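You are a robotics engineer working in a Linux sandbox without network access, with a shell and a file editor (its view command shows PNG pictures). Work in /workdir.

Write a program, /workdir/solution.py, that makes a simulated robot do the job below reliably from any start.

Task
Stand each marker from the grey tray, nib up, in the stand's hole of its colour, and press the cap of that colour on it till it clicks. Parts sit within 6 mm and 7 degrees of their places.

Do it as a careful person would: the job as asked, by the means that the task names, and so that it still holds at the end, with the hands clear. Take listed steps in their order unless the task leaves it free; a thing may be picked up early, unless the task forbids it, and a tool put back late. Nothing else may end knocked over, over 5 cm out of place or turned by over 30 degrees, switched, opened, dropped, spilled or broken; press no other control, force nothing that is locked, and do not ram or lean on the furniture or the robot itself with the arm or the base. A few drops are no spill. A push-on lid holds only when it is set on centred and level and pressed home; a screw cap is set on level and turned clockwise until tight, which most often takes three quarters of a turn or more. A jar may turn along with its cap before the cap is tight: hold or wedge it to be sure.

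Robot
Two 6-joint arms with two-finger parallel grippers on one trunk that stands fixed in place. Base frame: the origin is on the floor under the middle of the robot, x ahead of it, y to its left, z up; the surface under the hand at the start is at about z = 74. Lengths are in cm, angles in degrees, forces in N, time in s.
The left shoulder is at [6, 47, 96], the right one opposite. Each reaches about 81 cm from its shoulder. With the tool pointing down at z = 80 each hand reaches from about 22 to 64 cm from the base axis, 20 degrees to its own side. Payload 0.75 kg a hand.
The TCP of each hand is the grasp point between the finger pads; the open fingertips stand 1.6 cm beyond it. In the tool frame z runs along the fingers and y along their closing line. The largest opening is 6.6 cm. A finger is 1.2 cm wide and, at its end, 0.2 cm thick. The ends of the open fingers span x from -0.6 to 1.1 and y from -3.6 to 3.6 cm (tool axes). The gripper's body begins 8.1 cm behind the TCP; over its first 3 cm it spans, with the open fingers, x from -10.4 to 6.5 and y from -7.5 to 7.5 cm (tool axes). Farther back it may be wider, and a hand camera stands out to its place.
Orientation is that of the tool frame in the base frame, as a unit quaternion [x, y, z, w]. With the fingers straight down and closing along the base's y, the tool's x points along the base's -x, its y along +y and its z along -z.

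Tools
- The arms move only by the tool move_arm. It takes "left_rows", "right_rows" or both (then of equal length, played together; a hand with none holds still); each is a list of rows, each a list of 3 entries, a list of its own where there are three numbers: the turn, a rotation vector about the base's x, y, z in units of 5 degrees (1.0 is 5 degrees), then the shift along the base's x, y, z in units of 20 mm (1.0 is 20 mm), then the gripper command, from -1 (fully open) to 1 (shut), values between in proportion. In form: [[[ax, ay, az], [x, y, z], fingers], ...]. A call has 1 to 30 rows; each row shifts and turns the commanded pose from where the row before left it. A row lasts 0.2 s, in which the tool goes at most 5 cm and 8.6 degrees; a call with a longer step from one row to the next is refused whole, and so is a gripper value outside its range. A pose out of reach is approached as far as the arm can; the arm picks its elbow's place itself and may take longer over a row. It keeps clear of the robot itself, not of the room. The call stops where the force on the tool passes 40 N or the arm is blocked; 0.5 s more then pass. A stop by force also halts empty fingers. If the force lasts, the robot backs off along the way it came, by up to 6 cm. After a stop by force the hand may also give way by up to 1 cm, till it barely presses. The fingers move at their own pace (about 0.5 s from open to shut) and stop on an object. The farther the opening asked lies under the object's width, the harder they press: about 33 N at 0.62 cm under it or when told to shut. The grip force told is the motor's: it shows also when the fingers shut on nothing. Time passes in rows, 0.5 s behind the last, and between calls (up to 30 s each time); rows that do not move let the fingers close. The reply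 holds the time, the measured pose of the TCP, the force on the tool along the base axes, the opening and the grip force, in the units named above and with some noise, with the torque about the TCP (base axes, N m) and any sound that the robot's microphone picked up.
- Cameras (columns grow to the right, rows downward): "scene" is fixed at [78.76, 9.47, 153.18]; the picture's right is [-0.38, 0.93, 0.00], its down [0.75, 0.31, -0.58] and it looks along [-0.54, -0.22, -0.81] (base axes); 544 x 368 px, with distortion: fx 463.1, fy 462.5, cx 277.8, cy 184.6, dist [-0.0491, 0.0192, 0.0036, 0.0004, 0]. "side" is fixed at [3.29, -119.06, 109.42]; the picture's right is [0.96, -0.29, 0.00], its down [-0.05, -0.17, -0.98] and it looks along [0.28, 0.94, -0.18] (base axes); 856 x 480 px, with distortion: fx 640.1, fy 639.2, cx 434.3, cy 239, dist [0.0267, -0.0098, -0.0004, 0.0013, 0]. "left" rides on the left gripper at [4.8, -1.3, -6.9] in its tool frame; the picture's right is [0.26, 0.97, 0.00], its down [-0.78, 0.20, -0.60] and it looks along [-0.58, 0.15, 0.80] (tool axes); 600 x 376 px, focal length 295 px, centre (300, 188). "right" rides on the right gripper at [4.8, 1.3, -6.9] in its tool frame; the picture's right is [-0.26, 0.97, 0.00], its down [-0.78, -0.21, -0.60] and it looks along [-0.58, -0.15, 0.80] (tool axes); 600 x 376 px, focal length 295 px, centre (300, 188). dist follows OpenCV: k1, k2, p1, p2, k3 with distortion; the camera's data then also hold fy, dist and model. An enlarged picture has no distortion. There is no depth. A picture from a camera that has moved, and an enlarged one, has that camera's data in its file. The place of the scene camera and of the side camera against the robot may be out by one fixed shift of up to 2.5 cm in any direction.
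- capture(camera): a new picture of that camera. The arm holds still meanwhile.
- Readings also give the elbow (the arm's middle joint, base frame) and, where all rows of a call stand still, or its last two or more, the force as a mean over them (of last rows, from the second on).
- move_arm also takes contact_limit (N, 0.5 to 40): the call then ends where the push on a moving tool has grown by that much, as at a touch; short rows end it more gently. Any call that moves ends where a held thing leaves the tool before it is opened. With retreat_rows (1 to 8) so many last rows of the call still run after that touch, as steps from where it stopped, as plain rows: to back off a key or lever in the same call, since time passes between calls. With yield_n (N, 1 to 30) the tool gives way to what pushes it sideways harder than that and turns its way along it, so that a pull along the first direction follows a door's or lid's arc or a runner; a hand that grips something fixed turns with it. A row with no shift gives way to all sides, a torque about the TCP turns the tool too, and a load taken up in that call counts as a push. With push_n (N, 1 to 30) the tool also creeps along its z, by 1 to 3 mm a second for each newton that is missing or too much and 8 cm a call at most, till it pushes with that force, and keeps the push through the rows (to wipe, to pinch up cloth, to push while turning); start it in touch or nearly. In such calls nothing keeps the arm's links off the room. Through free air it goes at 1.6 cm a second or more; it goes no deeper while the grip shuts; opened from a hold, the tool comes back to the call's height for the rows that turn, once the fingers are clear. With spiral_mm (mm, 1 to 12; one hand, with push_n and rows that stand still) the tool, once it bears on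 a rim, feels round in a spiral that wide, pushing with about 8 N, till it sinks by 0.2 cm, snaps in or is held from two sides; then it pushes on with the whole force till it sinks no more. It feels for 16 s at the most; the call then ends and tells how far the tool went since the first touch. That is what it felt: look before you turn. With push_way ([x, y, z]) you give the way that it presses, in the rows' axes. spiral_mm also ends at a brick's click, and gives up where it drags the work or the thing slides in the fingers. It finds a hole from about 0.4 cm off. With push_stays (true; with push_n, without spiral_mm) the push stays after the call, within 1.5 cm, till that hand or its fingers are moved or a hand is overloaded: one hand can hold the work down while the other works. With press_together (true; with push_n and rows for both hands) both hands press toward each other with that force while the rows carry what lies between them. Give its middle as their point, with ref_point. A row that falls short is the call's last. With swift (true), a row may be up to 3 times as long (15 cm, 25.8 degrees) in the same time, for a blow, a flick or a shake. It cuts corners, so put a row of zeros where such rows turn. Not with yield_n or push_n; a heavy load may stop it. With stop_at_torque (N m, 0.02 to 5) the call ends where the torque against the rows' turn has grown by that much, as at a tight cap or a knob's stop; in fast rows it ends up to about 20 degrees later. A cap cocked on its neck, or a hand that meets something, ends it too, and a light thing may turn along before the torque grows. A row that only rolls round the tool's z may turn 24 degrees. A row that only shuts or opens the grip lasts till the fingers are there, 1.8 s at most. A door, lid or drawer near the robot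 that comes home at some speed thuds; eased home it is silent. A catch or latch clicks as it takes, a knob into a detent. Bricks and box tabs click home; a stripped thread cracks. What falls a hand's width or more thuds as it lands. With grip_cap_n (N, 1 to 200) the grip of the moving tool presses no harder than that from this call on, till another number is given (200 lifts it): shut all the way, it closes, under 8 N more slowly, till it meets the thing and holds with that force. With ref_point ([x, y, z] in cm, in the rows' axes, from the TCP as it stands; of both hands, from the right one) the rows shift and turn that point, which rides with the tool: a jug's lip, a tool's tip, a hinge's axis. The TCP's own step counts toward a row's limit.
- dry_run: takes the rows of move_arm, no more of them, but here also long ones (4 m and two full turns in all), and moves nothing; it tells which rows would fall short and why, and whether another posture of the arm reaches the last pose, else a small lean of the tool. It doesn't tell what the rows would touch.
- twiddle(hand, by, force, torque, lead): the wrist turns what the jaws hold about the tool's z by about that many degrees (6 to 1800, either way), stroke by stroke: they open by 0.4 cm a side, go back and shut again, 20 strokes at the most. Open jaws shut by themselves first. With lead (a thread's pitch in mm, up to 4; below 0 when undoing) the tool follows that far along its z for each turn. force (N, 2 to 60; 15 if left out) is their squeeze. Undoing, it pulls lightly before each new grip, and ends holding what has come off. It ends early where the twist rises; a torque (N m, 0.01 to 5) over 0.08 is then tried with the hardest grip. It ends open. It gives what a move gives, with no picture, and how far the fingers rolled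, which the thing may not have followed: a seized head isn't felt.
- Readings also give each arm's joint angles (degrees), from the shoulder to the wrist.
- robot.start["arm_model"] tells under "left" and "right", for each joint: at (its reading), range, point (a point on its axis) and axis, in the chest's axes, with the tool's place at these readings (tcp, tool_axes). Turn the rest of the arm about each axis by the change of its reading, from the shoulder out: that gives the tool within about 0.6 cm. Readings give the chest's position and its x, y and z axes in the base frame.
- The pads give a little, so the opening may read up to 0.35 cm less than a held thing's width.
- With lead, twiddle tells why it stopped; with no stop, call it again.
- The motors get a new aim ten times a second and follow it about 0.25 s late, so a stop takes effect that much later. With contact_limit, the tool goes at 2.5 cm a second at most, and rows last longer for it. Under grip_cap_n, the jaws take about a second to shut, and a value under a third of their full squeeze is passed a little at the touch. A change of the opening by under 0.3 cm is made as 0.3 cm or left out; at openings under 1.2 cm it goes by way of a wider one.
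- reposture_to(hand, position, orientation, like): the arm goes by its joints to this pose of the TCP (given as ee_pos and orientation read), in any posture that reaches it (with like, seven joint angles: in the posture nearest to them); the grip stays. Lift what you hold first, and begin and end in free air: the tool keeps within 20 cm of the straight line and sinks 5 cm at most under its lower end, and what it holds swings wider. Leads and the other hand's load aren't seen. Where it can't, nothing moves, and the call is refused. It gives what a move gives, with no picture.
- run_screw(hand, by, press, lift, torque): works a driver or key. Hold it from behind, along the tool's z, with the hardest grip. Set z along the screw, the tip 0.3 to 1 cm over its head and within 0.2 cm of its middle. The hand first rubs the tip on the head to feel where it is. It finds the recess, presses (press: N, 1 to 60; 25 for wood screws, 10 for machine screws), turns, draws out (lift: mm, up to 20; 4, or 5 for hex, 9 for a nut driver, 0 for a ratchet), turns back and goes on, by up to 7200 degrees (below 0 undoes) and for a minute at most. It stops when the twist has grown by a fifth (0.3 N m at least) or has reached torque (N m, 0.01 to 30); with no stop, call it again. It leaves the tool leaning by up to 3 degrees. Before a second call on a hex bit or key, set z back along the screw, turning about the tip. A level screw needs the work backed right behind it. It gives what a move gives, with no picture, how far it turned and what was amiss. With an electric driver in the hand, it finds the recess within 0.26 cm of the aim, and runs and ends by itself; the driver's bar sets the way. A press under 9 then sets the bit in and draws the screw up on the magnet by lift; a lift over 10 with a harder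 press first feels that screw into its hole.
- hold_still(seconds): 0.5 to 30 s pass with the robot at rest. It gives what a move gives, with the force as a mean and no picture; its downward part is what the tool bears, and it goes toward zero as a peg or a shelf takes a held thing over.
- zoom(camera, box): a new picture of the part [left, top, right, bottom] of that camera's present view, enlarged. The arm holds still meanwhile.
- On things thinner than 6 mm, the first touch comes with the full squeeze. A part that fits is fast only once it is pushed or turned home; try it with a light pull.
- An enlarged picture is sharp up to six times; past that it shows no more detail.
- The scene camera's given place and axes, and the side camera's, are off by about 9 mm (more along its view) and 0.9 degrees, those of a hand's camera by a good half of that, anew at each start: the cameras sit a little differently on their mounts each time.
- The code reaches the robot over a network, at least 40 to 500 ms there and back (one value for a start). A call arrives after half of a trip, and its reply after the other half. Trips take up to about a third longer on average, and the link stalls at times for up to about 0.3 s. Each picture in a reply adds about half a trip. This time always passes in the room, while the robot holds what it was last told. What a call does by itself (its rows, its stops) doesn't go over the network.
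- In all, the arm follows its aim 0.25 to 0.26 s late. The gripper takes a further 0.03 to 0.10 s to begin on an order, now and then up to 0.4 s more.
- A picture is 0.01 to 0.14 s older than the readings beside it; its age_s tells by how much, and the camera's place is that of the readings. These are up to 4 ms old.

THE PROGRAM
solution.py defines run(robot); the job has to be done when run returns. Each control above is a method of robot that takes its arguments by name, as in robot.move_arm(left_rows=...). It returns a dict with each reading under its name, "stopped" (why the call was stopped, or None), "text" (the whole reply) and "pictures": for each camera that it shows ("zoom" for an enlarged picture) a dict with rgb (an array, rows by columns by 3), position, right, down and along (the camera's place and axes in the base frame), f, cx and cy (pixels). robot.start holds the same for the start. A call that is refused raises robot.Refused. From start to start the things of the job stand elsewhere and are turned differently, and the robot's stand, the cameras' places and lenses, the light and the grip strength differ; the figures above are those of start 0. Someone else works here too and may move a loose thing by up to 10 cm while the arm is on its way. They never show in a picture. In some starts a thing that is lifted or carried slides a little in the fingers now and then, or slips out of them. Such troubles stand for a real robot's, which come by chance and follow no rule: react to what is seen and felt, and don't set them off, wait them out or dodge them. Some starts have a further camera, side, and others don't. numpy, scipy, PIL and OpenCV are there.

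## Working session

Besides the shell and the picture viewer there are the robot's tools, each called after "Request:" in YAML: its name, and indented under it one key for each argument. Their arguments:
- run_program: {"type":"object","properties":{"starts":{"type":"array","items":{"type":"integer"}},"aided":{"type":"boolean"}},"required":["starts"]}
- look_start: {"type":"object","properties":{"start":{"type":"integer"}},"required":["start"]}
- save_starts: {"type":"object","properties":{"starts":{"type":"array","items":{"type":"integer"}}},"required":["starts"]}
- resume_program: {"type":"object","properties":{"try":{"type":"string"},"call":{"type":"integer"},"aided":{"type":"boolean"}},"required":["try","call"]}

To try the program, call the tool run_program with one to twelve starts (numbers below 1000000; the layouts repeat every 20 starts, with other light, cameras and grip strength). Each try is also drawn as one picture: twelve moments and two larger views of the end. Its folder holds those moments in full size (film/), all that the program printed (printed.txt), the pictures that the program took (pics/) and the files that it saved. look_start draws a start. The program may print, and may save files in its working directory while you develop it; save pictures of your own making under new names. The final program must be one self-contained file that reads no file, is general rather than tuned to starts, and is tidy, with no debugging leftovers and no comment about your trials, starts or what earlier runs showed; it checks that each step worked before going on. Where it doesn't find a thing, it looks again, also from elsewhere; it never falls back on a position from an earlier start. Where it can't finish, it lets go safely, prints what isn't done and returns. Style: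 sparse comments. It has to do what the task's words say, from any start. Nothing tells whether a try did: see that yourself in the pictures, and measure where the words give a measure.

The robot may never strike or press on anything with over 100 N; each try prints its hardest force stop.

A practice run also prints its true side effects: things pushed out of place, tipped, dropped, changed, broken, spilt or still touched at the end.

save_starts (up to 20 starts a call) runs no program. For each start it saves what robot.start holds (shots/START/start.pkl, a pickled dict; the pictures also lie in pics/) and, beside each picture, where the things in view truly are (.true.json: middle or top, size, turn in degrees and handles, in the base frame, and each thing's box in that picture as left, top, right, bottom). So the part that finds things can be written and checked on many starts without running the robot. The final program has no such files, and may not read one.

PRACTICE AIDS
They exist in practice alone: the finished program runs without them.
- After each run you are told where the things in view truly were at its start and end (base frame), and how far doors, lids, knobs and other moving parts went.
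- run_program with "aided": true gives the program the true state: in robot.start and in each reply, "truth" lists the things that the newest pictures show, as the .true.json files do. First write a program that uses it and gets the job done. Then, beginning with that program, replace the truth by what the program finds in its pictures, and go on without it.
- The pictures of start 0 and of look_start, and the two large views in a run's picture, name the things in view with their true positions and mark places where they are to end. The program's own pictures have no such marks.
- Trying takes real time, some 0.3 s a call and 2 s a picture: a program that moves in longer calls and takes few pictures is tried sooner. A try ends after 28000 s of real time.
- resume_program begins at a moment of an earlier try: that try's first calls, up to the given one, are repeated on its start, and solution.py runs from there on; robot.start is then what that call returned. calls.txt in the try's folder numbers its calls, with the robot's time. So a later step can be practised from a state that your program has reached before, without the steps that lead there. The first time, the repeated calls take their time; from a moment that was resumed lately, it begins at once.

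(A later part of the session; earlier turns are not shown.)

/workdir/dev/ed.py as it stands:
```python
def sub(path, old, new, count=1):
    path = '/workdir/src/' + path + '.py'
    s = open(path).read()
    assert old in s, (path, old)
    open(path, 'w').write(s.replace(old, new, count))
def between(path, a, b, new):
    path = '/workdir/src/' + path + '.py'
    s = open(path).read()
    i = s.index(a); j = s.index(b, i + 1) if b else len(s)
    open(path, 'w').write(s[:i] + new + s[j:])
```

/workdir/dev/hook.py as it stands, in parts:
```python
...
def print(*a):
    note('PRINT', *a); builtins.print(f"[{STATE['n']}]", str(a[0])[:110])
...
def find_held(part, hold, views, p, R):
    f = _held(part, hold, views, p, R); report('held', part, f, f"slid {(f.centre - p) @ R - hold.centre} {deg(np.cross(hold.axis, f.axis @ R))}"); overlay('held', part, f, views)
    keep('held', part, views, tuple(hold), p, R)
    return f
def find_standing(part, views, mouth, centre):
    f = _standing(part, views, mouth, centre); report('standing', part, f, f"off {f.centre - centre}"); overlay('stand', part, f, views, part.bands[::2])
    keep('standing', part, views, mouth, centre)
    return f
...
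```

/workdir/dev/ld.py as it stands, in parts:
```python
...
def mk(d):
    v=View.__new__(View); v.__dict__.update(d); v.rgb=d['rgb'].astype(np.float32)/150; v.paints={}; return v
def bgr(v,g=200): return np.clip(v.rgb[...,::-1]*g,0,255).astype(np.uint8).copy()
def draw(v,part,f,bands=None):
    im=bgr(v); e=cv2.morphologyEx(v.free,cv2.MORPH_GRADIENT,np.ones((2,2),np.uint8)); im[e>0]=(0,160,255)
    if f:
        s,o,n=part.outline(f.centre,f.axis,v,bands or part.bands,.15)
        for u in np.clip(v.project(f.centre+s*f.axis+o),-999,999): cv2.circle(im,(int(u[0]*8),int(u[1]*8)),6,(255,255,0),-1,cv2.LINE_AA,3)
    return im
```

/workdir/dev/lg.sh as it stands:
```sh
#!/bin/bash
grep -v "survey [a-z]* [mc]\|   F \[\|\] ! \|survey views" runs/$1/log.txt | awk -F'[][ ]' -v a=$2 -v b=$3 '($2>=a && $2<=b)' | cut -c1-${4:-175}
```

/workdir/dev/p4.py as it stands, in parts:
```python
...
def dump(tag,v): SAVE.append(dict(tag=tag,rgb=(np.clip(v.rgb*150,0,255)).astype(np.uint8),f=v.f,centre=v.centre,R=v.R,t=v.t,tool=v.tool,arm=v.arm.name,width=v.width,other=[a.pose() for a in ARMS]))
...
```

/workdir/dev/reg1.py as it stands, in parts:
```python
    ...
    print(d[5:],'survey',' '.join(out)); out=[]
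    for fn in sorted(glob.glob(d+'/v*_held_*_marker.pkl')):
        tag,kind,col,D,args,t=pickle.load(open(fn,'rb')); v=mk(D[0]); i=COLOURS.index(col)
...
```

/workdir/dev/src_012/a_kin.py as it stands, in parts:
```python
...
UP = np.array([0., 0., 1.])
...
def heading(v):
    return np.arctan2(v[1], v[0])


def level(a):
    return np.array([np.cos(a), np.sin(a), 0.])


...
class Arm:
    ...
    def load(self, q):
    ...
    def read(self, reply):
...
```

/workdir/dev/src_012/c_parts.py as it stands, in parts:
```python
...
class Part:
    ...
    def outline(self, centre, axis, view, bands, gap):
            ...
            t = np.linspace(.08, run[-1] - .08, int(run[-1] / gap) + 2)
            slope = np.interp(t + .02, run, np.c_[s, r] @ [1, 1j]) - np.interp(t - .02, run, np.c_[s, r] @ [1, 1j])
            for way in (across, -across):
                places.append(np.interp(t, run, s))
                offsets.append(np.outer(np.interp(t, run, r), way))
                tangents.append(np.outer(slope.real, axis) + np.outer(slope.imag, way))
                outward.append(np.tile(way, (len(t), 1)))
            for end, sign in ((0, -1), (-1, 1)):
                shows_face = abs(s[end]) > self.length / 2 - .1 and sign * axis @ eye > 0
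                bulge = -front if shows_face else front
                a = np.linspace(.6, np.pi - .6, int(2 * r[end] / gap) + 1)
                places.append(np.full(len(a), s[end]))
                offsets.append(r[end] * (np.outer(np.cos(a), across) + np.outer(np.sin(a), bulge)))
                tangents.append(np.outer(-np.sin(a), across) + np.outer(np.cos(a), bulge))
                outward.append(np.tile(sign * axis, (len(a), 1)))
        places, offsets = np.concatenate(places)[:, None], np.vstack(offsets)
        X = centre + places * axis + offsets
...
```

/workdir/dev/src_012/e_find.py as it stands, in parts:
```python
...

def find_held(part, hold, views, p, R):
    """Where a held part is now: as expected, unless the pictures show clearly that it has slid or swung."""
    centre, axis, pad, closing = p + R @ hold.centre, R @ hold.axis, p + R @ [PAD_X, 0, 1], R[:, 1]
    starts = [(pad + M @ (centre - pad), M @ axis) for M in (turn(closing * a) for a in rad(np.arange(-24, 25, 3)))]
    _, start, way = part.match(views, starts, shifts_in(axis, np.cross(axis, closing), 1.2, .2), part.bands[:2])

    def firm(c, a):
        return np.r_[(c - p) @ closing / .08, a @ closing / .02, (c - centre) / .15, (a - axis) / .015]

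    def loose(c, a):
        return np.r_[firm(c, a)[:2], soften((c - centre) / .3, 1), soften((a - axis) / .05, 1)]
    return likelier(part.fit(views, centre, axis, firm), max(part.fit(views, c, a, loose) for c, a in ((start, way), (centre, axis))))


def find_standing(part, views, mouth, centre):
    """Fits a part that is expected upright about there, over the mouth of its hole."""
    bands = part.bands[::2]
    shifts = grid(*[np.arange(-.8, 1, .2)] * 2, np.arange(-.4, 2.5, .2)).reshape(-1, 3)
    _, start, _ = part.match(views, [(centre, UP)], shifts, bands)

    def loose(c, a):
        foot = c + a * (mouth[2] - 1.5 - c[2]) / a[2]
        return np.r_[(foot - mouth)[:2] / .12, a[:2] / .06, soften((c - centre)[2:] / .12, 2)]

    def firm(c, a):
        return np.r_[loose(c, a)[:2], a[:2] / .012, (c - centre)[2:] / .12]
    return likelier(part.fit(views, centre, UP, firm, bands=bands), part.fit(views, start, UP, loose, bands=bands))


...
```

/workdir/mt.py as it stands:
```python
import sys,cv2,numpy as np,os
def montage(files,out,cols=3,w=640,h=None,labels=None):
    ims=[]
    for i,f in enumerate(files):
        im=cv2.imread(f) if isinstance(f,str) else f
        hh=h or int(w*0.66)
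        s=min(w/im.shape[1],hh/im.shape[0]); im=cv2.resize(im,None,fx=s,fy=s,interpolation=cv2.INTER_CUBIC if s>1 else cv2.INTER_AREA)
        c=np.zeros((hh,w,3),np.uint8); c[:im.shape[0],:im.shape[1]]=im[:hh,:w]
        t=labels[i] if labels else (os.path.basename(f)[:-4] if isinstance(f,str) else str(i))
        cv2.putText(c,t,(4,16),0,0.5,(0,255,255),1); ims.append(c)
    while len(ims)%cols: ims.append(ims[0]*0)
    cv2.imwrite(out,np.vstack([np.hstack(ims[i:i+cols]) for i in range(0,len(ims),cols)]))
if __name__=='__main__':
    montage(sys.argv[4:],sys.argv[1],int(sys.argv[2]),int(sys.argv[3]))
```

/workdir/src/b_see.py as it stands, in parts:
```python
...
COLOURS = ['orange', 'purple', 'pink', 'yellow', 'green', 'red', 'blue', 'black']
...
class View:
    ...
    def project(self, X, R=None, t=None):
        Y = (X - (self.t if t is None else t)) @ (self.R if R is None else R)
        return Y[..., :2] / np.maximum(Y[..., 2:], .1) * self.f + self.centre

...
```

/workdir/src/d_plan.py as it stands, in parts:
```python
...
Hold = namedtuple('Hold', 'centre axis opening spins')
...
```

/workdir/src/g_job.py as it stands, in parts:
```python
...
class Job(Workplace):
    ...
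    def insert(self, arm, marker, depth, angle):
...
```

```bash
cd /workdir && dev/lg.sh 013_start50 160 260 190 | head -50; echo; dev/lg.sh 013_start47 545 625 190 | head -30; echo; dev/lg.sh 013_start48 285 345 190 | head -30
```

```text
[164 442s] near-bad blue cap NONE [40.7, 0.8, 75.3]
[164 442s] > look_aside blue cap
[166 446s] near-bad blue cap NONE [40.7, 0.8, 75.3]
[166 446s] < look_aside False
[166 446s] PRINT the blue cap is not where it was
[171 459s] standing blue cap q 0.45 c [51.37  6.13 86.06] yaw 167 tilt 0.1 | err [10.67  5.33 10.76] tyaw 66.0 ttilt 91 off [ 0.04  0.04 -1.54]
[171 459s] < inspect_goal blue cap -1.54
[171 459s] > press_home blue cap
[174 472s] > take blue cap left cost 0.0 gap 1.41 open 2.68 c [0.4  0.   0.65] tilt 45 q [-53.  42.  75.  52.  46. -85.]
[179 481s] < take 1.47
[189 495s] > let_go 1.47 [51.04  6.11 86.67] [-53.  42.  75.  52.  45. -85.]
[193 499s] standing blue cap q 0.22 c [51.23  5.64 86.4 ] yaw -103 tilt 3.2 | err [10.53  4.84 11.1 ] tyaw 67.0 ttilt 91 off [-0.1  -0.45 -1.21]
[193 499s] PRINT the blue cap is not seen in its place
[199 520s] standing blue cap q 0.15 c [51.39  6.11 87.62] yaw 19 tilt 0.2 | err [10.69  5.31 12.32] tyaw 67.0 ttilt 91 off [0.07 0.02 0.01]
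[199 520s] < inspect_goal blue cap inf
[199 520s] > survey 
[228 590s] near blue cap q 0.88 c [40.89  1.32 75.27] yaw -25 tilt 89.1 | err [ 0.19  0.52 -0.03] tyaw 67.0 ttilt 91 cert 0.22 m 0.22
[231 599s] near blue cap q 0.80 c [41.1   1.35 75.26] yaw -25 tilt 92.0 | err [ 0.4   0.55 -0.04] tyaw 67.0 ttilt 91 cert 0.47 m 0.25
[234 611s] near blue cap q 0.79 c [40.82  1.27 75.41] yaw -27 tilt 89.9 | err [0.12 0.47 0.11] tyaw 67.0 ttilt 91 cert 0.70 m 0.23
[234 611s] > take blue cap right cost 0.8 gap 0.29 open 4.50 c [0.4  0.   1.08] end q [ 53.  47.  80.  11.  26. -20.]
[240 622s] < take 3.26
[241 624s] > put_down blue cap
[246 640s] < put_down 
[249 648s] near blue cap q 0.91 c [ 55.56 -22.04  75.33] yaw -118 tilt 88.7 | err [ 0.56  0.86 -0.07] tyaw -28.0 ttilt 91 cert 0.97 m 0.27
[251 652s] near blue cap q 0.91 c [ 55.57 -22.02  75.35] yaw -118 tilt 88.5 | err [ 0.57  0.88 -0.05] tyaw -28.0 ttilt 91 cert 1.20 m 0.23
[251 652s] > take blue cap right cost 0.2 gap 0.50 open 2.68 c [0.4  0.   1.14] tilt 42 q [16. 43. 95. 71. 29. 74.]
[257 663s] < take 1.44

[545 1262s] standing orange marker q 0.70 c [47.64  1.41 81.39] yaw -41 tilt 0.3 | err [ 0.14  0.31 -0.11] tyaw -75.0 ttilt 0 off [-0.03  0.02  0.04]
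[550 1280s] near orange cap q 0.87 c [49.99 38.03 74.87] yaw -23 tilt 91.0 | err [ 0.09  0.33 -0.23] tyaw 61.0 ttilt 91 cert 0.36 m 0.32
[550 1280s] > take orange cap left cost 2.7 gap 0.07 open 2.26 c [-0.04 -0.37  1.34] tilt -10 q [-15.  32. 106.  16.  32.  -4.]
[554 1288s] < take 1.29
[559 1307s] stand [-0.09 -0.51  0.    0.01]
[561 1307s] held orange cap q 0.69 c [46.82  1.3  91.64] yaw -14 tilt 21.3 | err [ 0.32  0.3  -0.06] tyaw 133.0 ttilt 21 slid [-0.41 -0.02 -0.63] [-0.03 21.32 -0.15]
[561 1307s] standing orange marker q 0.67 c [47.66  0.88 81.36] yaw 33 tilt 0.5 | err [ 0.26  0.28 -0.14] tyaw -75.0 ttilt 0 off [0.07 0.01 0.01]
[563 1313s] < bring [47.71  0.91 88.26] high -0.01
[565 1313s] held orange cap q 0.54 c [47.7   0.87 89.8 ] yaw -37 tilt 0.9 | err [ 0.3   0.27 -0.1 ] tyaw 134.0 ttilt 2 slid [-0.01  0.01 -0.03] [0.13 0.54 0.2 ]
[565 1313s] standing orange marker q 0.39 c [47.63  0.8  81.4 ] yaw -27 tilt 0.5 | err [ 0.23  0.2  -0.1 ] tyaw -75.0 ttilt 0 off [ 0.04 -0.07  0.05]
[568 1318s] < bring [47.68  0.77 88.3 ] high 0.04
[568 1318s] PRINT a pose is out of reach
[569 1319s] > put_down orange cap
[578 1352s] < put_down 
[578 1352s] > survey 
[596 1389s] stand [ 0.15  0.27  0.   -0.02]
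[608 1416s] near orange cap q 0.84 c [49.97 37.3  74.87] yaw -22 tilt 91.3 | err [ 0.07  0.3  -0.23] tyaw 62.0 ttilt 91 cert 0.68 m 0.30
[608 1416s] > take orange cap left cost 0.6 gap 0.30 open 2.26 c [1.29 0.37 0.87] tilt -10 q [-13.  35. 101.  -2.  36.  11.]
[613 1426s] < take 1.29
[618 1446s] stand [-0.14 -0.06  0.    0.01]
[620 1446s] held orange cap q 0.67 c [47.38  0.93 91.66] yaw 126 tilt 1.1 | err [ 0.48  0.33 -0.04] tyaw -165.0 ttilt 2 slid [-0.07  0.01 -0.06] [-0.04 -0.21 -0.23]
[620 1446s] standing orange marker q 0.70 c [47.6   0.97 81.4 ] yaw -77 tilt 0.3 | err [ 0.2   0.17 -0.1 ] tyaw -75.0 ttilt 0 off [ 0.   -0.12  0.04]
[623 1452s] < bring [47.6   0.94 88.3 ] high 0.01
[624 1454s] < bring [47.6   0.94 86.72] high -0.16
[625 1456s] < bring [47.6   0.95 85.72] high 0.16

[285 760s] < bring [52.49  0.39 81.03] high 0.03
[286 762s] < bring [52.49  0.39 79.33] high 0.07
[287 765s] < bring [52.49  0.39 76.88] high -0.06
[287 765s] > let_go 1.5 [51.62  0.62 83.78] [ -53.   52.   87.  140.   45. -155.]
[291 769s] standing black marker q 0.82 c [52.43  0.31 82.43] yaw 38 tilt 0.2 | err [ 0.43 -0.29  0.03] tyaw -114.0 ttilt 0 off [-0.07 -0.08 -0.02]
[296 793s] near black cap q 0.74 c [36.85 -8.02 75.27] yaw -6 tilt 89.9 | err [ 0.45 -0.32  0.07] tyaw -11.0 ttilt 91 cert 0.20 m 0.20
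[299 805s] near black cap q 0.85 c [37.03 -8.05 75.13] yaw -6 tilt 91.0 | err [ 0.63 -0.35 -0.07] tyaw -11.0 ttilt 91 cert 0.45 m 0.25
[299 805s] > take black cap right cost 2.3 gap 0.11 open 2.38 c [-0.5   0.37  0.88] tilt 0 q [51. 44. 82.  1. 55. 56.]
[306 820s] PRINT the fingers missed the black cap
[306 820s] > survey 
[336 893s] near black cap q 0.93 c [36.89 -7.94 75.21] yaw -6 tilt 89.9 | err [ 0.49 -0.24  0.01] tyaw -5.0 ttilt 91 cert 0.68 m 0.24
[339 904s] near black cap q 0.84 c [37.07 -8.06 75.12] yaw -6 tilt 90.9 | err [ 0.67 -0.36 -0.08] tyaw -5.0 ttilt 91 cert 0.94 m 0.27
[339 904s] > take black cap right cost 2.1 gap 0.12 open 2.38 c [-0.5   0.37  1.12] tilt 0 q [54. 49. 71. -5. 69. 61.]
[344 914s] < take 1.46
[345 917s] > put_down black cap
```

```bash
cd /workdir && grep "purple cap" runs/013_start44/log.txt | head -8 | cut -c1-170; ls runs/013_start44 | grep "^o.*purple_cap" | head -5; python3 - <<'EOF'
import cv2, glob, numpy as np
fs=sorted(glob.glob('/workdir/runs/013_start44/o*purple_cap.jpg'))
ims=[cv2.imread(f) for f in fs]
near=[i for i in ims if i.shape[1]==600][:3]; held=[i for i in ims if i.shape[1]==1200]
row=np.hstack(near); W=row.shape[1]
out=np.vstack([row]+[np.pad(h,((0,0),(0,W-1200),(0,0))) for h in (held[0],held[4])])
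cv2.imwrite('/workdir/view/h2.jpg',out)
EOF
```

```text
[72 188s] survey purple cap q 0.71 c [55.72 16.87 75.16] yaw -59 tilt 91.4 | err [0.82 0.17 0.06] tyaw -63.0 ttilt 91 cert 0.01 m 0.04
[354 772s] near purple cap q 0.94 c [55.77 16.87 75.24] yaw -59 tilt 89.9 | err [0.87 0.17 0.14] tyaw -59.0 ttilt 91 cert 0.30 m 0.29
[354 772s] > take purple cap left cost 0.5 gap 0.51 open 4.22 c [0.4  0.   1.06] end q [-36.  56.  57.  15.  61. 107.]
[359 781s] > put_down purple cap
[370 807s] near purple cap q 0.66 c [55.47 17.74 75.2 ] yaw 89 tilt 90.0 | err [0.77 0.24 0.1 ] tyaw 178.0 ttilt 91 cert 0.35 m 0.05
[370 807s] > take purple cap left cost 0.3 gap 0.48 open 2.56 c [0.4 0.  1.1] tilt 20 q [ -24.   53.   65.  -22.   56. -101.]
[382 832s] held purple cap q 0.41 c [53.66 -3.94 91.58] yaw -88 tilt 0.6 | err [1.26 0.16 0.18] tyaw 127.0 ttilt 1 slid [-0.16  0.02  0.16] [ 0.03  0.32 -0.07]
[387 837s] held purple cap q 0.39 c [53.37 -3.71 90.1 ] yaw -172 tilt 0.3 | err [1.37 0.09 0.2 ] tyaw 127.0 ttilt 1 slid [-0.02 -0.    0.06] [ 0.05  0.29 -0.15]
o0354_near_purple_cap.jpg
o0370_near_purple_cap.jpg
o0382_held_purple_cap.jpg
o0387_held_purple_cap.jpg
o0395_held_purple_cap.jpg
```

View /workdir/view/h2.jpg

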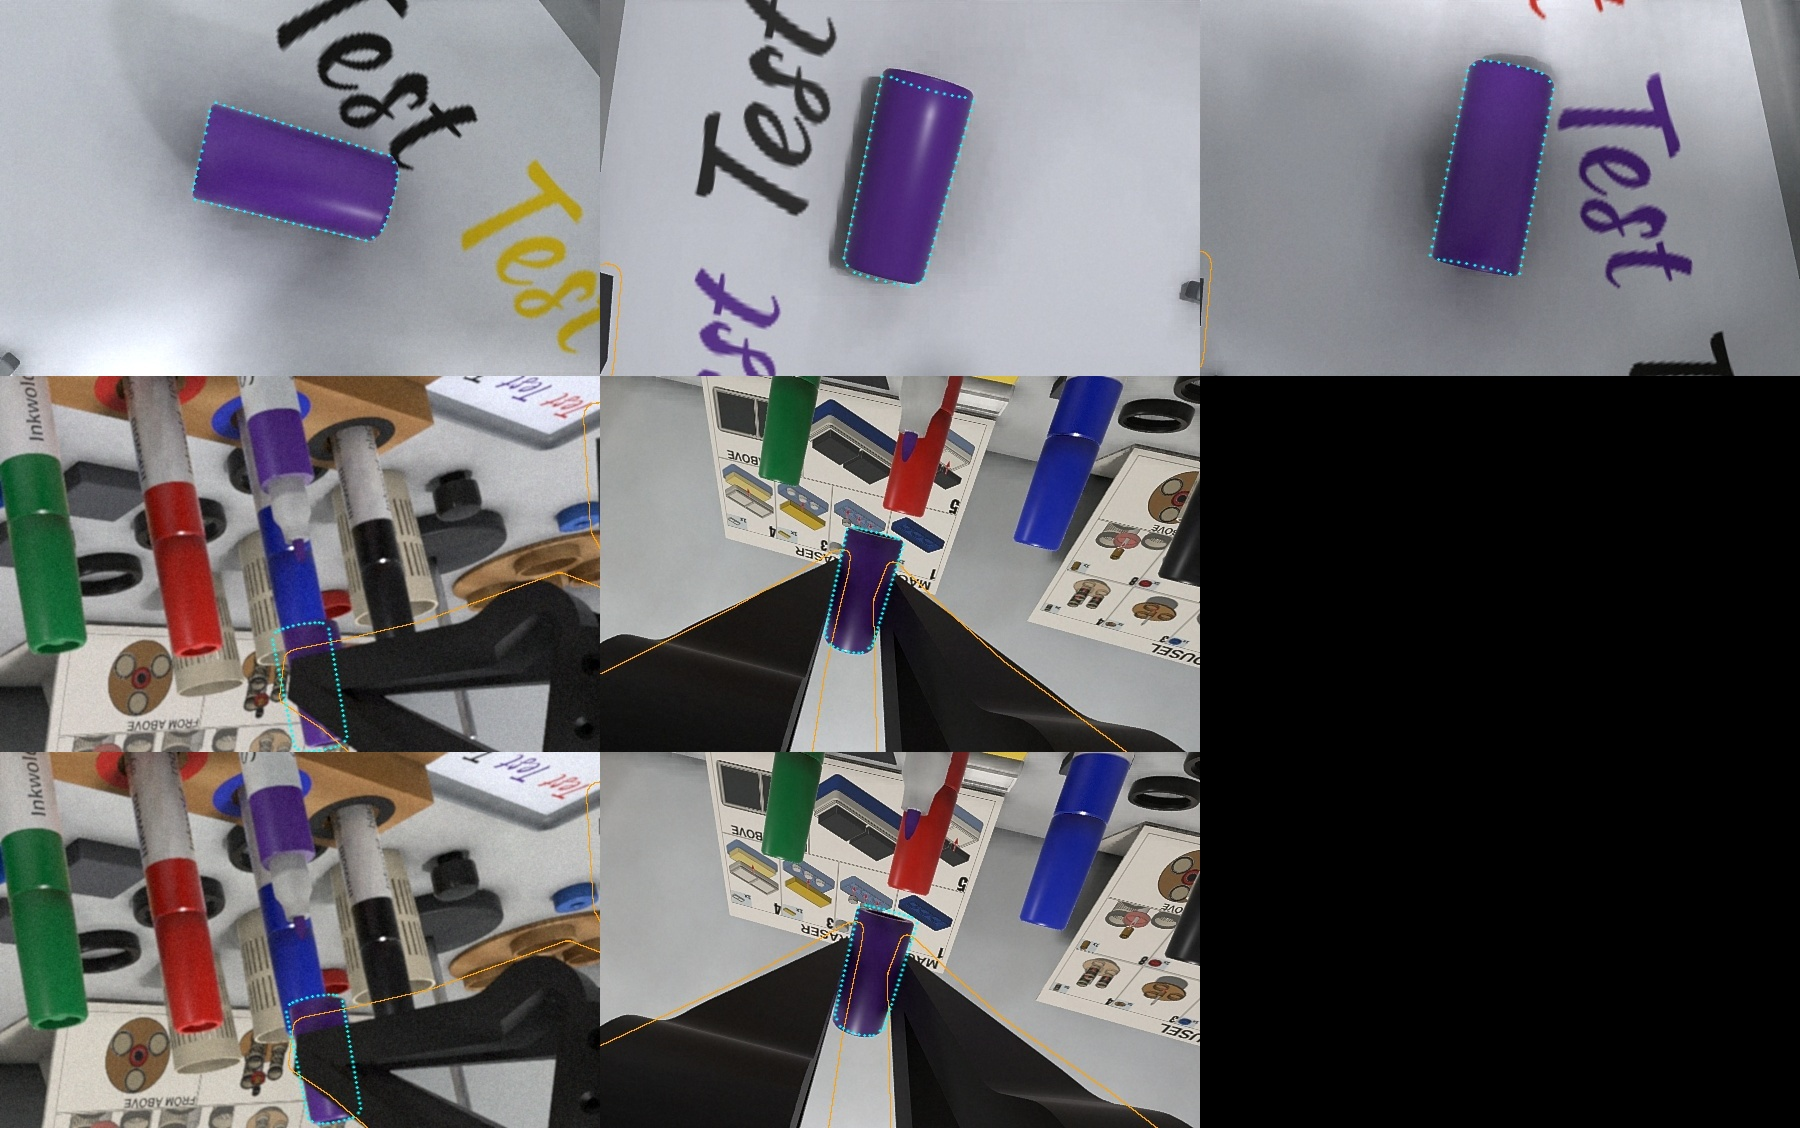

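```bash
cd /workdir && cat dev/ld.py; python3 - <<'EOF'
import pickle, cv2, numpy as np
t,k,c,views,args,tr=pickle.load(open('/workdir/runs/013_start44/v0370_near_purple_cap.pkl','rb'))
v=views[0]; print(v['t'],v['R'][:,2],tr)
a=v['rgb'][40:310,200:410,::-1]; o=cv2.imread('/workdir/runs/013_start44/o0370_near_purple_cap.jpg')[40:310,200:410]
cv2.imwrite('/workdir/view/h3.jpg',cv2.resize(np.hstack([np.clip(a*1.5,0,255).astype(np.uint8),o]),None,fx=3,fy=3,interpolation=cv2.INTER_CUBIC))
EOF
```

```text
import sys,pickle,glob,time; sys.path.insert(0,'.')
exec(''.join(open(f).read() for f in sorted(glob.glob('src/[a-z]_*.py'))))
from mt import montage
np.set_printoptions(precision=2,suppress=True,linewidth=190)
def mk(d):
    v=View.__new__(View); v.__dict__.update(d); v.rgb=d['rgb'].astype(np.float32)/150; v.paints={}; return v
def bgr(v,g=200): return np.clip(v.rgb[...,::-1]*g,0,255).astype(np.uint8).copy()
def draw(v,part,f,bands=None):
    im=bgr(v); e=cv2.morphologyEx(v.free,cv2.MORPH_GRADIENT,np.ones((2,2),np.uint8)); im[e>0]=(0,160,255)
    if f:
        s,o,n=part.outline(f.centre,f.axis,v,bands or part.bands,.15)
        for u in np.clip(v.project(f.centre+s*f.axis+o),-999,999): cv2.circle(im,(int(u[0]*8),int(u[1]*8)),6,(255,255,0),-1,cv2.LINE_AA,3)
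    return im
[57.08965042 18.13378362 91.41564832] [-0.1622912   0.27100243 -0.94879885] {'name': 'purple cap', 'centre': [54.7, 17.5, 75.1], 'size': [1.5, 1.5, 3.1], 'yaw': 178.0, 'tilt': 91, 'foot_top_z': [74.1, 76.2]}
```

View /workdir/view/h3.jpg

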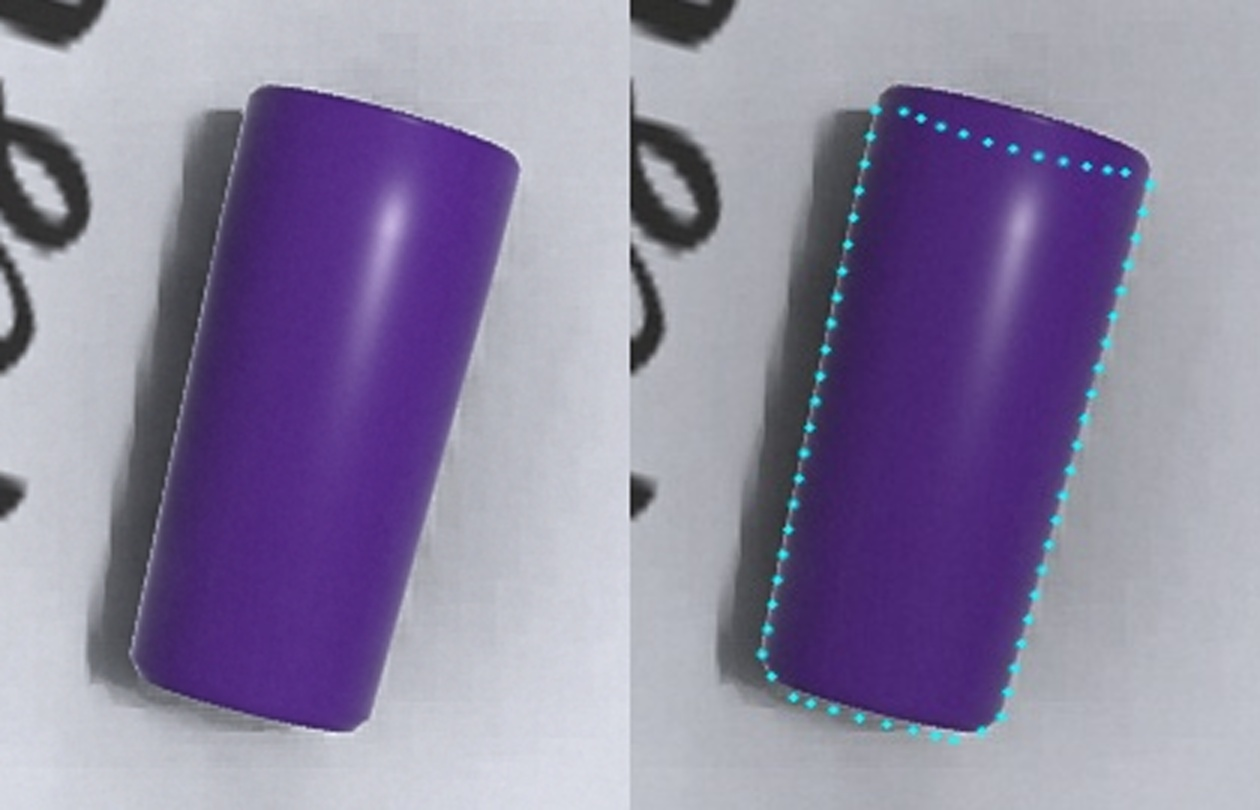

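```bash
cd /workdir && cat > /tmp/e3.py <<'EOF'
import sys; sys.path.insert(0, '/workdir/dev')
from ed import *
sub('c_parts', "shows_face = abs(s[end]) > self.length / 2 - .1 and sign * axis @ eye > 0",
    "shows_face = abs(s[end]) > self.length / 2 - .1 and sign * ((view.t - centre) @ axis - s[end]) > 0")
EOF
cp src/c_parts.py /tmp/c_old.py; python3 /tmp/e3.py; cat dev/reg1.py; cat > dev/hs.py <<'EOF'
# held-cap error relative to the standing marker (same views), from pickles
import sys,os
exec(open('dev/ld.py').read())
if os.environ.get('PATCH'): exec(open(os.environ['PATCH']).read())
rows=[]
for f in sorted(sum((glob.glob(f'runs/{p}*/v*_held_*_cap.pkl') for p in sys.argv[2:]),[])):
    g=f.replace('_held_','_standing_').replace('_cap.pkl','_marker.pkl')
    if not os.path.exists(g): continue
    _,k,c,vs,(h,p,R),t=pickle.load(open(f,'rb')); vs=[mk(v) for v in vs]
    _,_,_,_,(mouth,centre),tm=pickle.load(open(g,'rb'))
    if not t or not tm: continue
    cap=Part('cap',c); m=Part('marker',c)
    a=find_held(cap,Hold(*h),vs,p,R); b=find_standing(m,vs,mouth,centre)
    e=(a.centre-t['centre'])-(b.centre-tm['centre'])
    rows.append((f,a.quality,b.quality,e,deg(np.arccos(a.axis[2]))-t['tilt']))
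pickle.dump(rows,open(sys.argv[1],'wb'))
E=np.array([r[3] for r in rows]); d=norm(E[:,:2],axis=1)
print(len(rows),'mean',E.mean(0),'sd',E.std(0),'xy p50,90,97,max',np.percentile(d,[50,90,97,100]),'q',np.percentile([r[1] for r in rows],[0,5,50]),'tilt sd',np.std([r[4] for r in rows]))
for r in sorted(rows,key=lambda r:-norm(r[3][:2]))[:6]: print('  ',r[0][5:],f'{r[1]:.2f} {r[2]:.2f}',r[3],f'{r[4]:.1f}')
EOF
cat > /tmp/old.py <<'EOF'
exec(open('/tmp/c_old.py').read())
EOF
(time PATCH=/tmp/old.py python3 dev/hs.py /tmp/a.pkl 013 012) > /tmp/o1 2>&1 & python3 dev/hs.py /tmp/b.pkl 013 012; wait; cat /tmp/o1
```

```text
exec(open('dev/ld.py').read())
for d in sys.argv[1:]:
    D0,stand,_=pickle.load(open(sorted(glob.glob(d+'/s0*.pkl'))[0],'rb')); out=[]
    for v in map(mk,D0):
        s=sight_stand(v,stand,12,np.arange(-20,21,2),4)
        if s: out.append(str(((moved_stand(stand,v,*s)-stand)*[1,1,1,8])[[0,1,3]]))
    print(d[5:],'survey',' '.join(out)); out=[]
    for fn in sorted(glob.glob(d+'/v*_held_*_marker.pkl')):
        tag,kind,col,D,args,t=pickle.load(open(fn,'rb')); v=mk(D[0]); i=COLOURS.index(col)
        s=sight_stand(v,stand,1,(0,),1); m=on_stand(stand,HOLES[i])
        if not s: out.append(col[:3]+' -'); continue
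        st=moved_stand(stand,v,*s); out.append(f'{col[:3]} {(on_stand(st,HOLES[i])-m)[:2]} {s[1].sum()}')
    print('   ','; '.join(out))
190 mean [ 0.1  -0.01  0.05] sd [0.09 0.07 0.06] xy p50,90,97,max [0.12 0.23 0.32 0.36] q [0.32 0.5  0.77] tilt sd 0.7168499525532598
   013_start44/v0407_held_purple_cap.pkl 0.45 0.61 [ 0.36 -0.    0.04] 0.1
   013_start44/v0395_held_purple_cap.pkl 0.38 0.72 [0.36 0.03 0.1 ] -1.1
   013_start50/v0272_held_blue_cap.pkl 0.56 0.68 [ 0.32  0.11 -0.12] -2.3
   013_start47/v0620_held_orange_cap.pkl 0.66 0.70 [0.29 0.15 0.06] -0.9
   012_start16/v0405_held_purple_cap.pkl 0.66 0.80 [ 0.33 -0.04 -0.09] -1.8
   012_start12/v0438_held_purple_cap.pkl 0.50 0.71 [0.31 0.1  0.02] -0.5
190 mean [ 0.07 -0.01  0.04] sd [0.09 0.07 0.06] xy p50,90,97,max [0.11 0.21 0.31 0.36] q [0.32 0.51 0.75] tilt sd 0.9251309861912651
   013_start44/v0407_held_purple_cap.pkl 0.45 0.61 [ 0.36 -0.    0.04] 0.1
   013_start44/v0395_held_purple_cap.pkl 0.38 0.72 [0.36 0.03 0.1 ] -1.1
   013_start50/v0272_held_blue_cap.pkl 0.56 0.68 [ 0.32  0.11 -0.12] -2.3
   013_start47/v0620_held_orange_cap.pkl 0.66 0.70 [0.29 0.15 0.06] -0.9
   013_start44/v0480_held_purple_cap.pkl 0.32 0.68 [ 0.31 -0.04  0.08] -1.1
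   013_start50/v0264_held_blue_cap.pkl 0.51 0.67 [ 0.27  0.16 -0.07] -2.1

real	0m32.973s
user	0m32.371s
sys	0m0.278s
```

```bash
cd /workdir && cat > dev/hs2.py <<'EOF'
import sys,os
exec(open('dev/ld.py').read())
rows=[]
for f,qa,qb,e,tl in pickle.load(open(sys.argv[1],'rb')):
    _,k,c,vs,(h,p,R),t=pickle.load(open(f,'rb')); h=Hold(*h)
    g=f.replace('_held_','_standing_').replace('_cap.pkl','_marker.pkl'); _,_,_,_,(mouth,centre),tm=pickle.load(open(g,'rb'))
    vs=[mk(v) for v in vs]; b=find_standing(Part('marker',c),vs,mouth,centre)
    prior=(p+R@h.centre-t['centre'])-(b.centre-tm['centre'])
    az=level(heading(R[:,2])); side=np.cross(UP,az)*np.sign(az[1])
    rows.append([COLOURS.index(c),e@az,e@side,e[2],prior@az,prior@side,prior[2],qa,h.centre[2]])
A=np.array(rows)
print('all',A.mean(0),A.std(0))
for i,c in enumerate(COLOURS): print(c.ljust(7),(A[:,0]==i).sum(),A[A[:,0]==i,1:].mean(0),A[A[:,0]==i,1:].std(0))
EOF
python3 dev/hs2.py /tmp/b.pkl
```

```text
all [ 3.39  0.09 -0.06  0.05  0.02 -0.04 -0.08  0.74  1.1 ] [2.31 0.09 0.07 0.06 0.16 0.08 0.16 0.11 0.18]
orange  24 [ 0.07 -0.05  0.04  0.06 -0.03 -0.07  0.72  1.15] [0.06 0.07 0.06 0.19 0.08 0.13 0.08 0.22]
purple  29 [ 0.14 -0.06  0.06  0.1  -0.04 -0.    0.61  1.17] [0.11 0.07 0.06 0.18 0.09 0.21 0.13 0.2 ]
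pink    23 [ 0.09 -0.08  0.05  0.02 -0.06 -0.08  0.77  1.14] [0.08 0.07 0.06 0.12 0.07 0.14 0.09 0.23]
yellow  24 [ 0.05 -0.06  0.01 -0.01 -0.03 -0.13  0.73  1.12] [0.07 0.07 0.06 0.16 0.07 0.15 0.11 0.11]
green   22 [ 0.07 -0.03  0.08 -0.   -0.   -0.06  0.71  1.01] [0.08 0.08 0.07 0.15 0.09 0.14 0.11 0.11]
red     22 [ 0.1  -0.06  0.06 -0.02 -0.04 -0.15  0.82  1.02] [0.08 0.06 0.04 0.15 0.07 0.12 0.04 0.12]
blue    23 [ 0.07 -0.06  0.05 -0.02 -0.04 -0.07  0.78  1.09] [0.1  0.06 0.07 0.13 0.07 0.17 0.09 0.17]
black   23 [ 0.08 -0.07  0.03  0.03 -0.04 -0.12  0.79  1.09] [0.06 0.06 0.05 0.13 0.08 0.16 0.06 0.18]
```

```bash
cd /workdir && cat > /tmp/mkv.py <<'EOF'
import sys
al,ac,ang=sys.argv[2:5]
src=open('/workdir/src/e_find.py').read()
i=src.index('def find_held'); j=src.index('def find_standing')
s=src[i:j].replace("(c - centre) / .15, (a - axis) / .015]", f"(c - centre) @ axis / {al}, (c - centre) @ np.cross(axis, closing) / {ac}, (a - axis) / {ang}]")
open(sys.argv[1],'w').write(s)
EOF
python3 /tmp/mkv.py /tmp/v1.py .4 .15 .015; python3 /tmp/mkv.py /tmp/v2.py .4 .08 .015; python3 /tmp/mkv.py /tmp/v3.py .4 .4 .015;  python3 /tmp/mkv.py /tmp/v4.py .4 .15 .03
for p in "1 2" "3 4"; do for v in $p; do (PATCH=/tmp/v$v.py python3 dev/hs.py /tmp/v$v.pkl 013 012 > /tmp/o$v) & done; wait; done; for v in 1 2 3 4; do head -4 /tmp/o$v; done
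```

```text
190 mean [ 0.1  -0.01  0.07] sd [0.09 0.07 0.06] xy p50,90,97,max [0.12 0.23 0.31 0.36] q [0.33 0.48 0.77] tilt sd 0.7217176920528701
   013_start44/v0407_held_purple_cap.pkl 0.44 0.61 [ 0.36 -0.01  0.04] 0.1
   013_start44/v0395_held_purple_cap.pkl 0.38 0.72 [0.36 0.03 0.11] -1.1
   013_start50/v0272_held_blue_cap.pkl 0.57 0.68 [ 0.32  0.11 -0.11] -2.2
190 mean [ 0.07 -0.01  0.07] sd [0.09 0.07 0.06] xy p50,90,97,max [0.11 0.21 0.3  0.38] q [0.37 0.5  0.77] tilt sd 0.7505222007085479
   013_start44/v0407_held_purple_cap.pkl 0.44 0.61 [ 0.38 -0.01  0.04] 0.1
   013_start47/v0620_held_orange_cap.pkl 0.60 0.70 [0.32 0.16 0.08] -0.8
   013_start44/v0395_held_purple_cap.pkl 0.38 0.72 [0.35 0.03 0.1 ] -1.1
190 mean [ 0.11 -0.01  0.07] sd [0.1  0.07 0.06] xy p50,90,97,max [0.13 0.25 0.34 0.42] q [0.33 0.48 0.77] tilt sd 0.749021012997112
   013_start44/v0466_held_purple_cap.pkl 0.41 0.75 [ 0.41 -0.03  0.07] -1.2
   013_start44/v0480_held_purple_cap.pkl 0.33 0.68 [ 0.4  -0.06  0.09] -1.3
   013_start44/v0395_held_purple_cap.pkl 0.39 0.72 [0.36 0.03 0.11] -1.1
190 mean [ 0.1  -0.01  0.07] sd [0.09 0.07 0.06] xy p50,90,97,max [0.12 0.22 0.31 0.36] q [0.33 0.49 0.78] tilt sd 0.7894992718595217
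   013_start44/v0407_held_purple_cap.pkl 0.45 0.61 [ 0.36 -0.01  0.05] 0.1
   013_start50/v0272_held_blue_cap.pkl 0.57 0.68 [ 0.34  0.12 -0.11] -1.8
   013_start44/v0395_held_purple_cap.pkl 0.39 0.72 [0.34 0.03 0.09] -1.2
```

```bash
cd /workdir && cat > dev/hv.py <<'EOF'
import sys,os
exec(open('dev/ld.py').read())
if os.environ.get('PATCH'): exec(open(os.environ['PATCH']).read())
rows=[]
for f in sys.argv[1:]:
    f='runs/'+f
    _,k,c,vs,(h,p,R),t=pickle.load(open(f,'rb')); vs=[mk(v) for v in vs]
    g=f.replace('_held_','_standing_').replace('_cap.pkl','_marker.pkl'); _,_,_,_,(mouth,centre),tm=pickle.load(open(g,'rb'))
    cap=Part('cap',c); m=Part('marker',c); a=find_held(cap,Hold(*h),vs,p,R); b=find_standing(m,vs,mouth,centre)
    ims=[]
    for v in vs:
        im=np.maximum(draw(v,cap,a),draw(v,m,b,m.bands[::2])); u=v.project(a.centre-2*UP).astype(int); x=int(np.clip(u[0]-90,0,420))
        ims+= [bgr(v,260)[:,x:x+180], im[:,x:x+180]]
    rows.append(cv2.resize(np.hstack(ims),None,fx=2,fy=2,interpolation=cv2.INTER_CUBIC))
cv2.imwrite('view/hv.jpg',np.vstack(rows))
EOF
python3 dev/hv.py 013_start44/v0407_held_purple_cap.pkl 013_start47/v0620_held_orange_cap.pkl
```

```text
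(no output)
```

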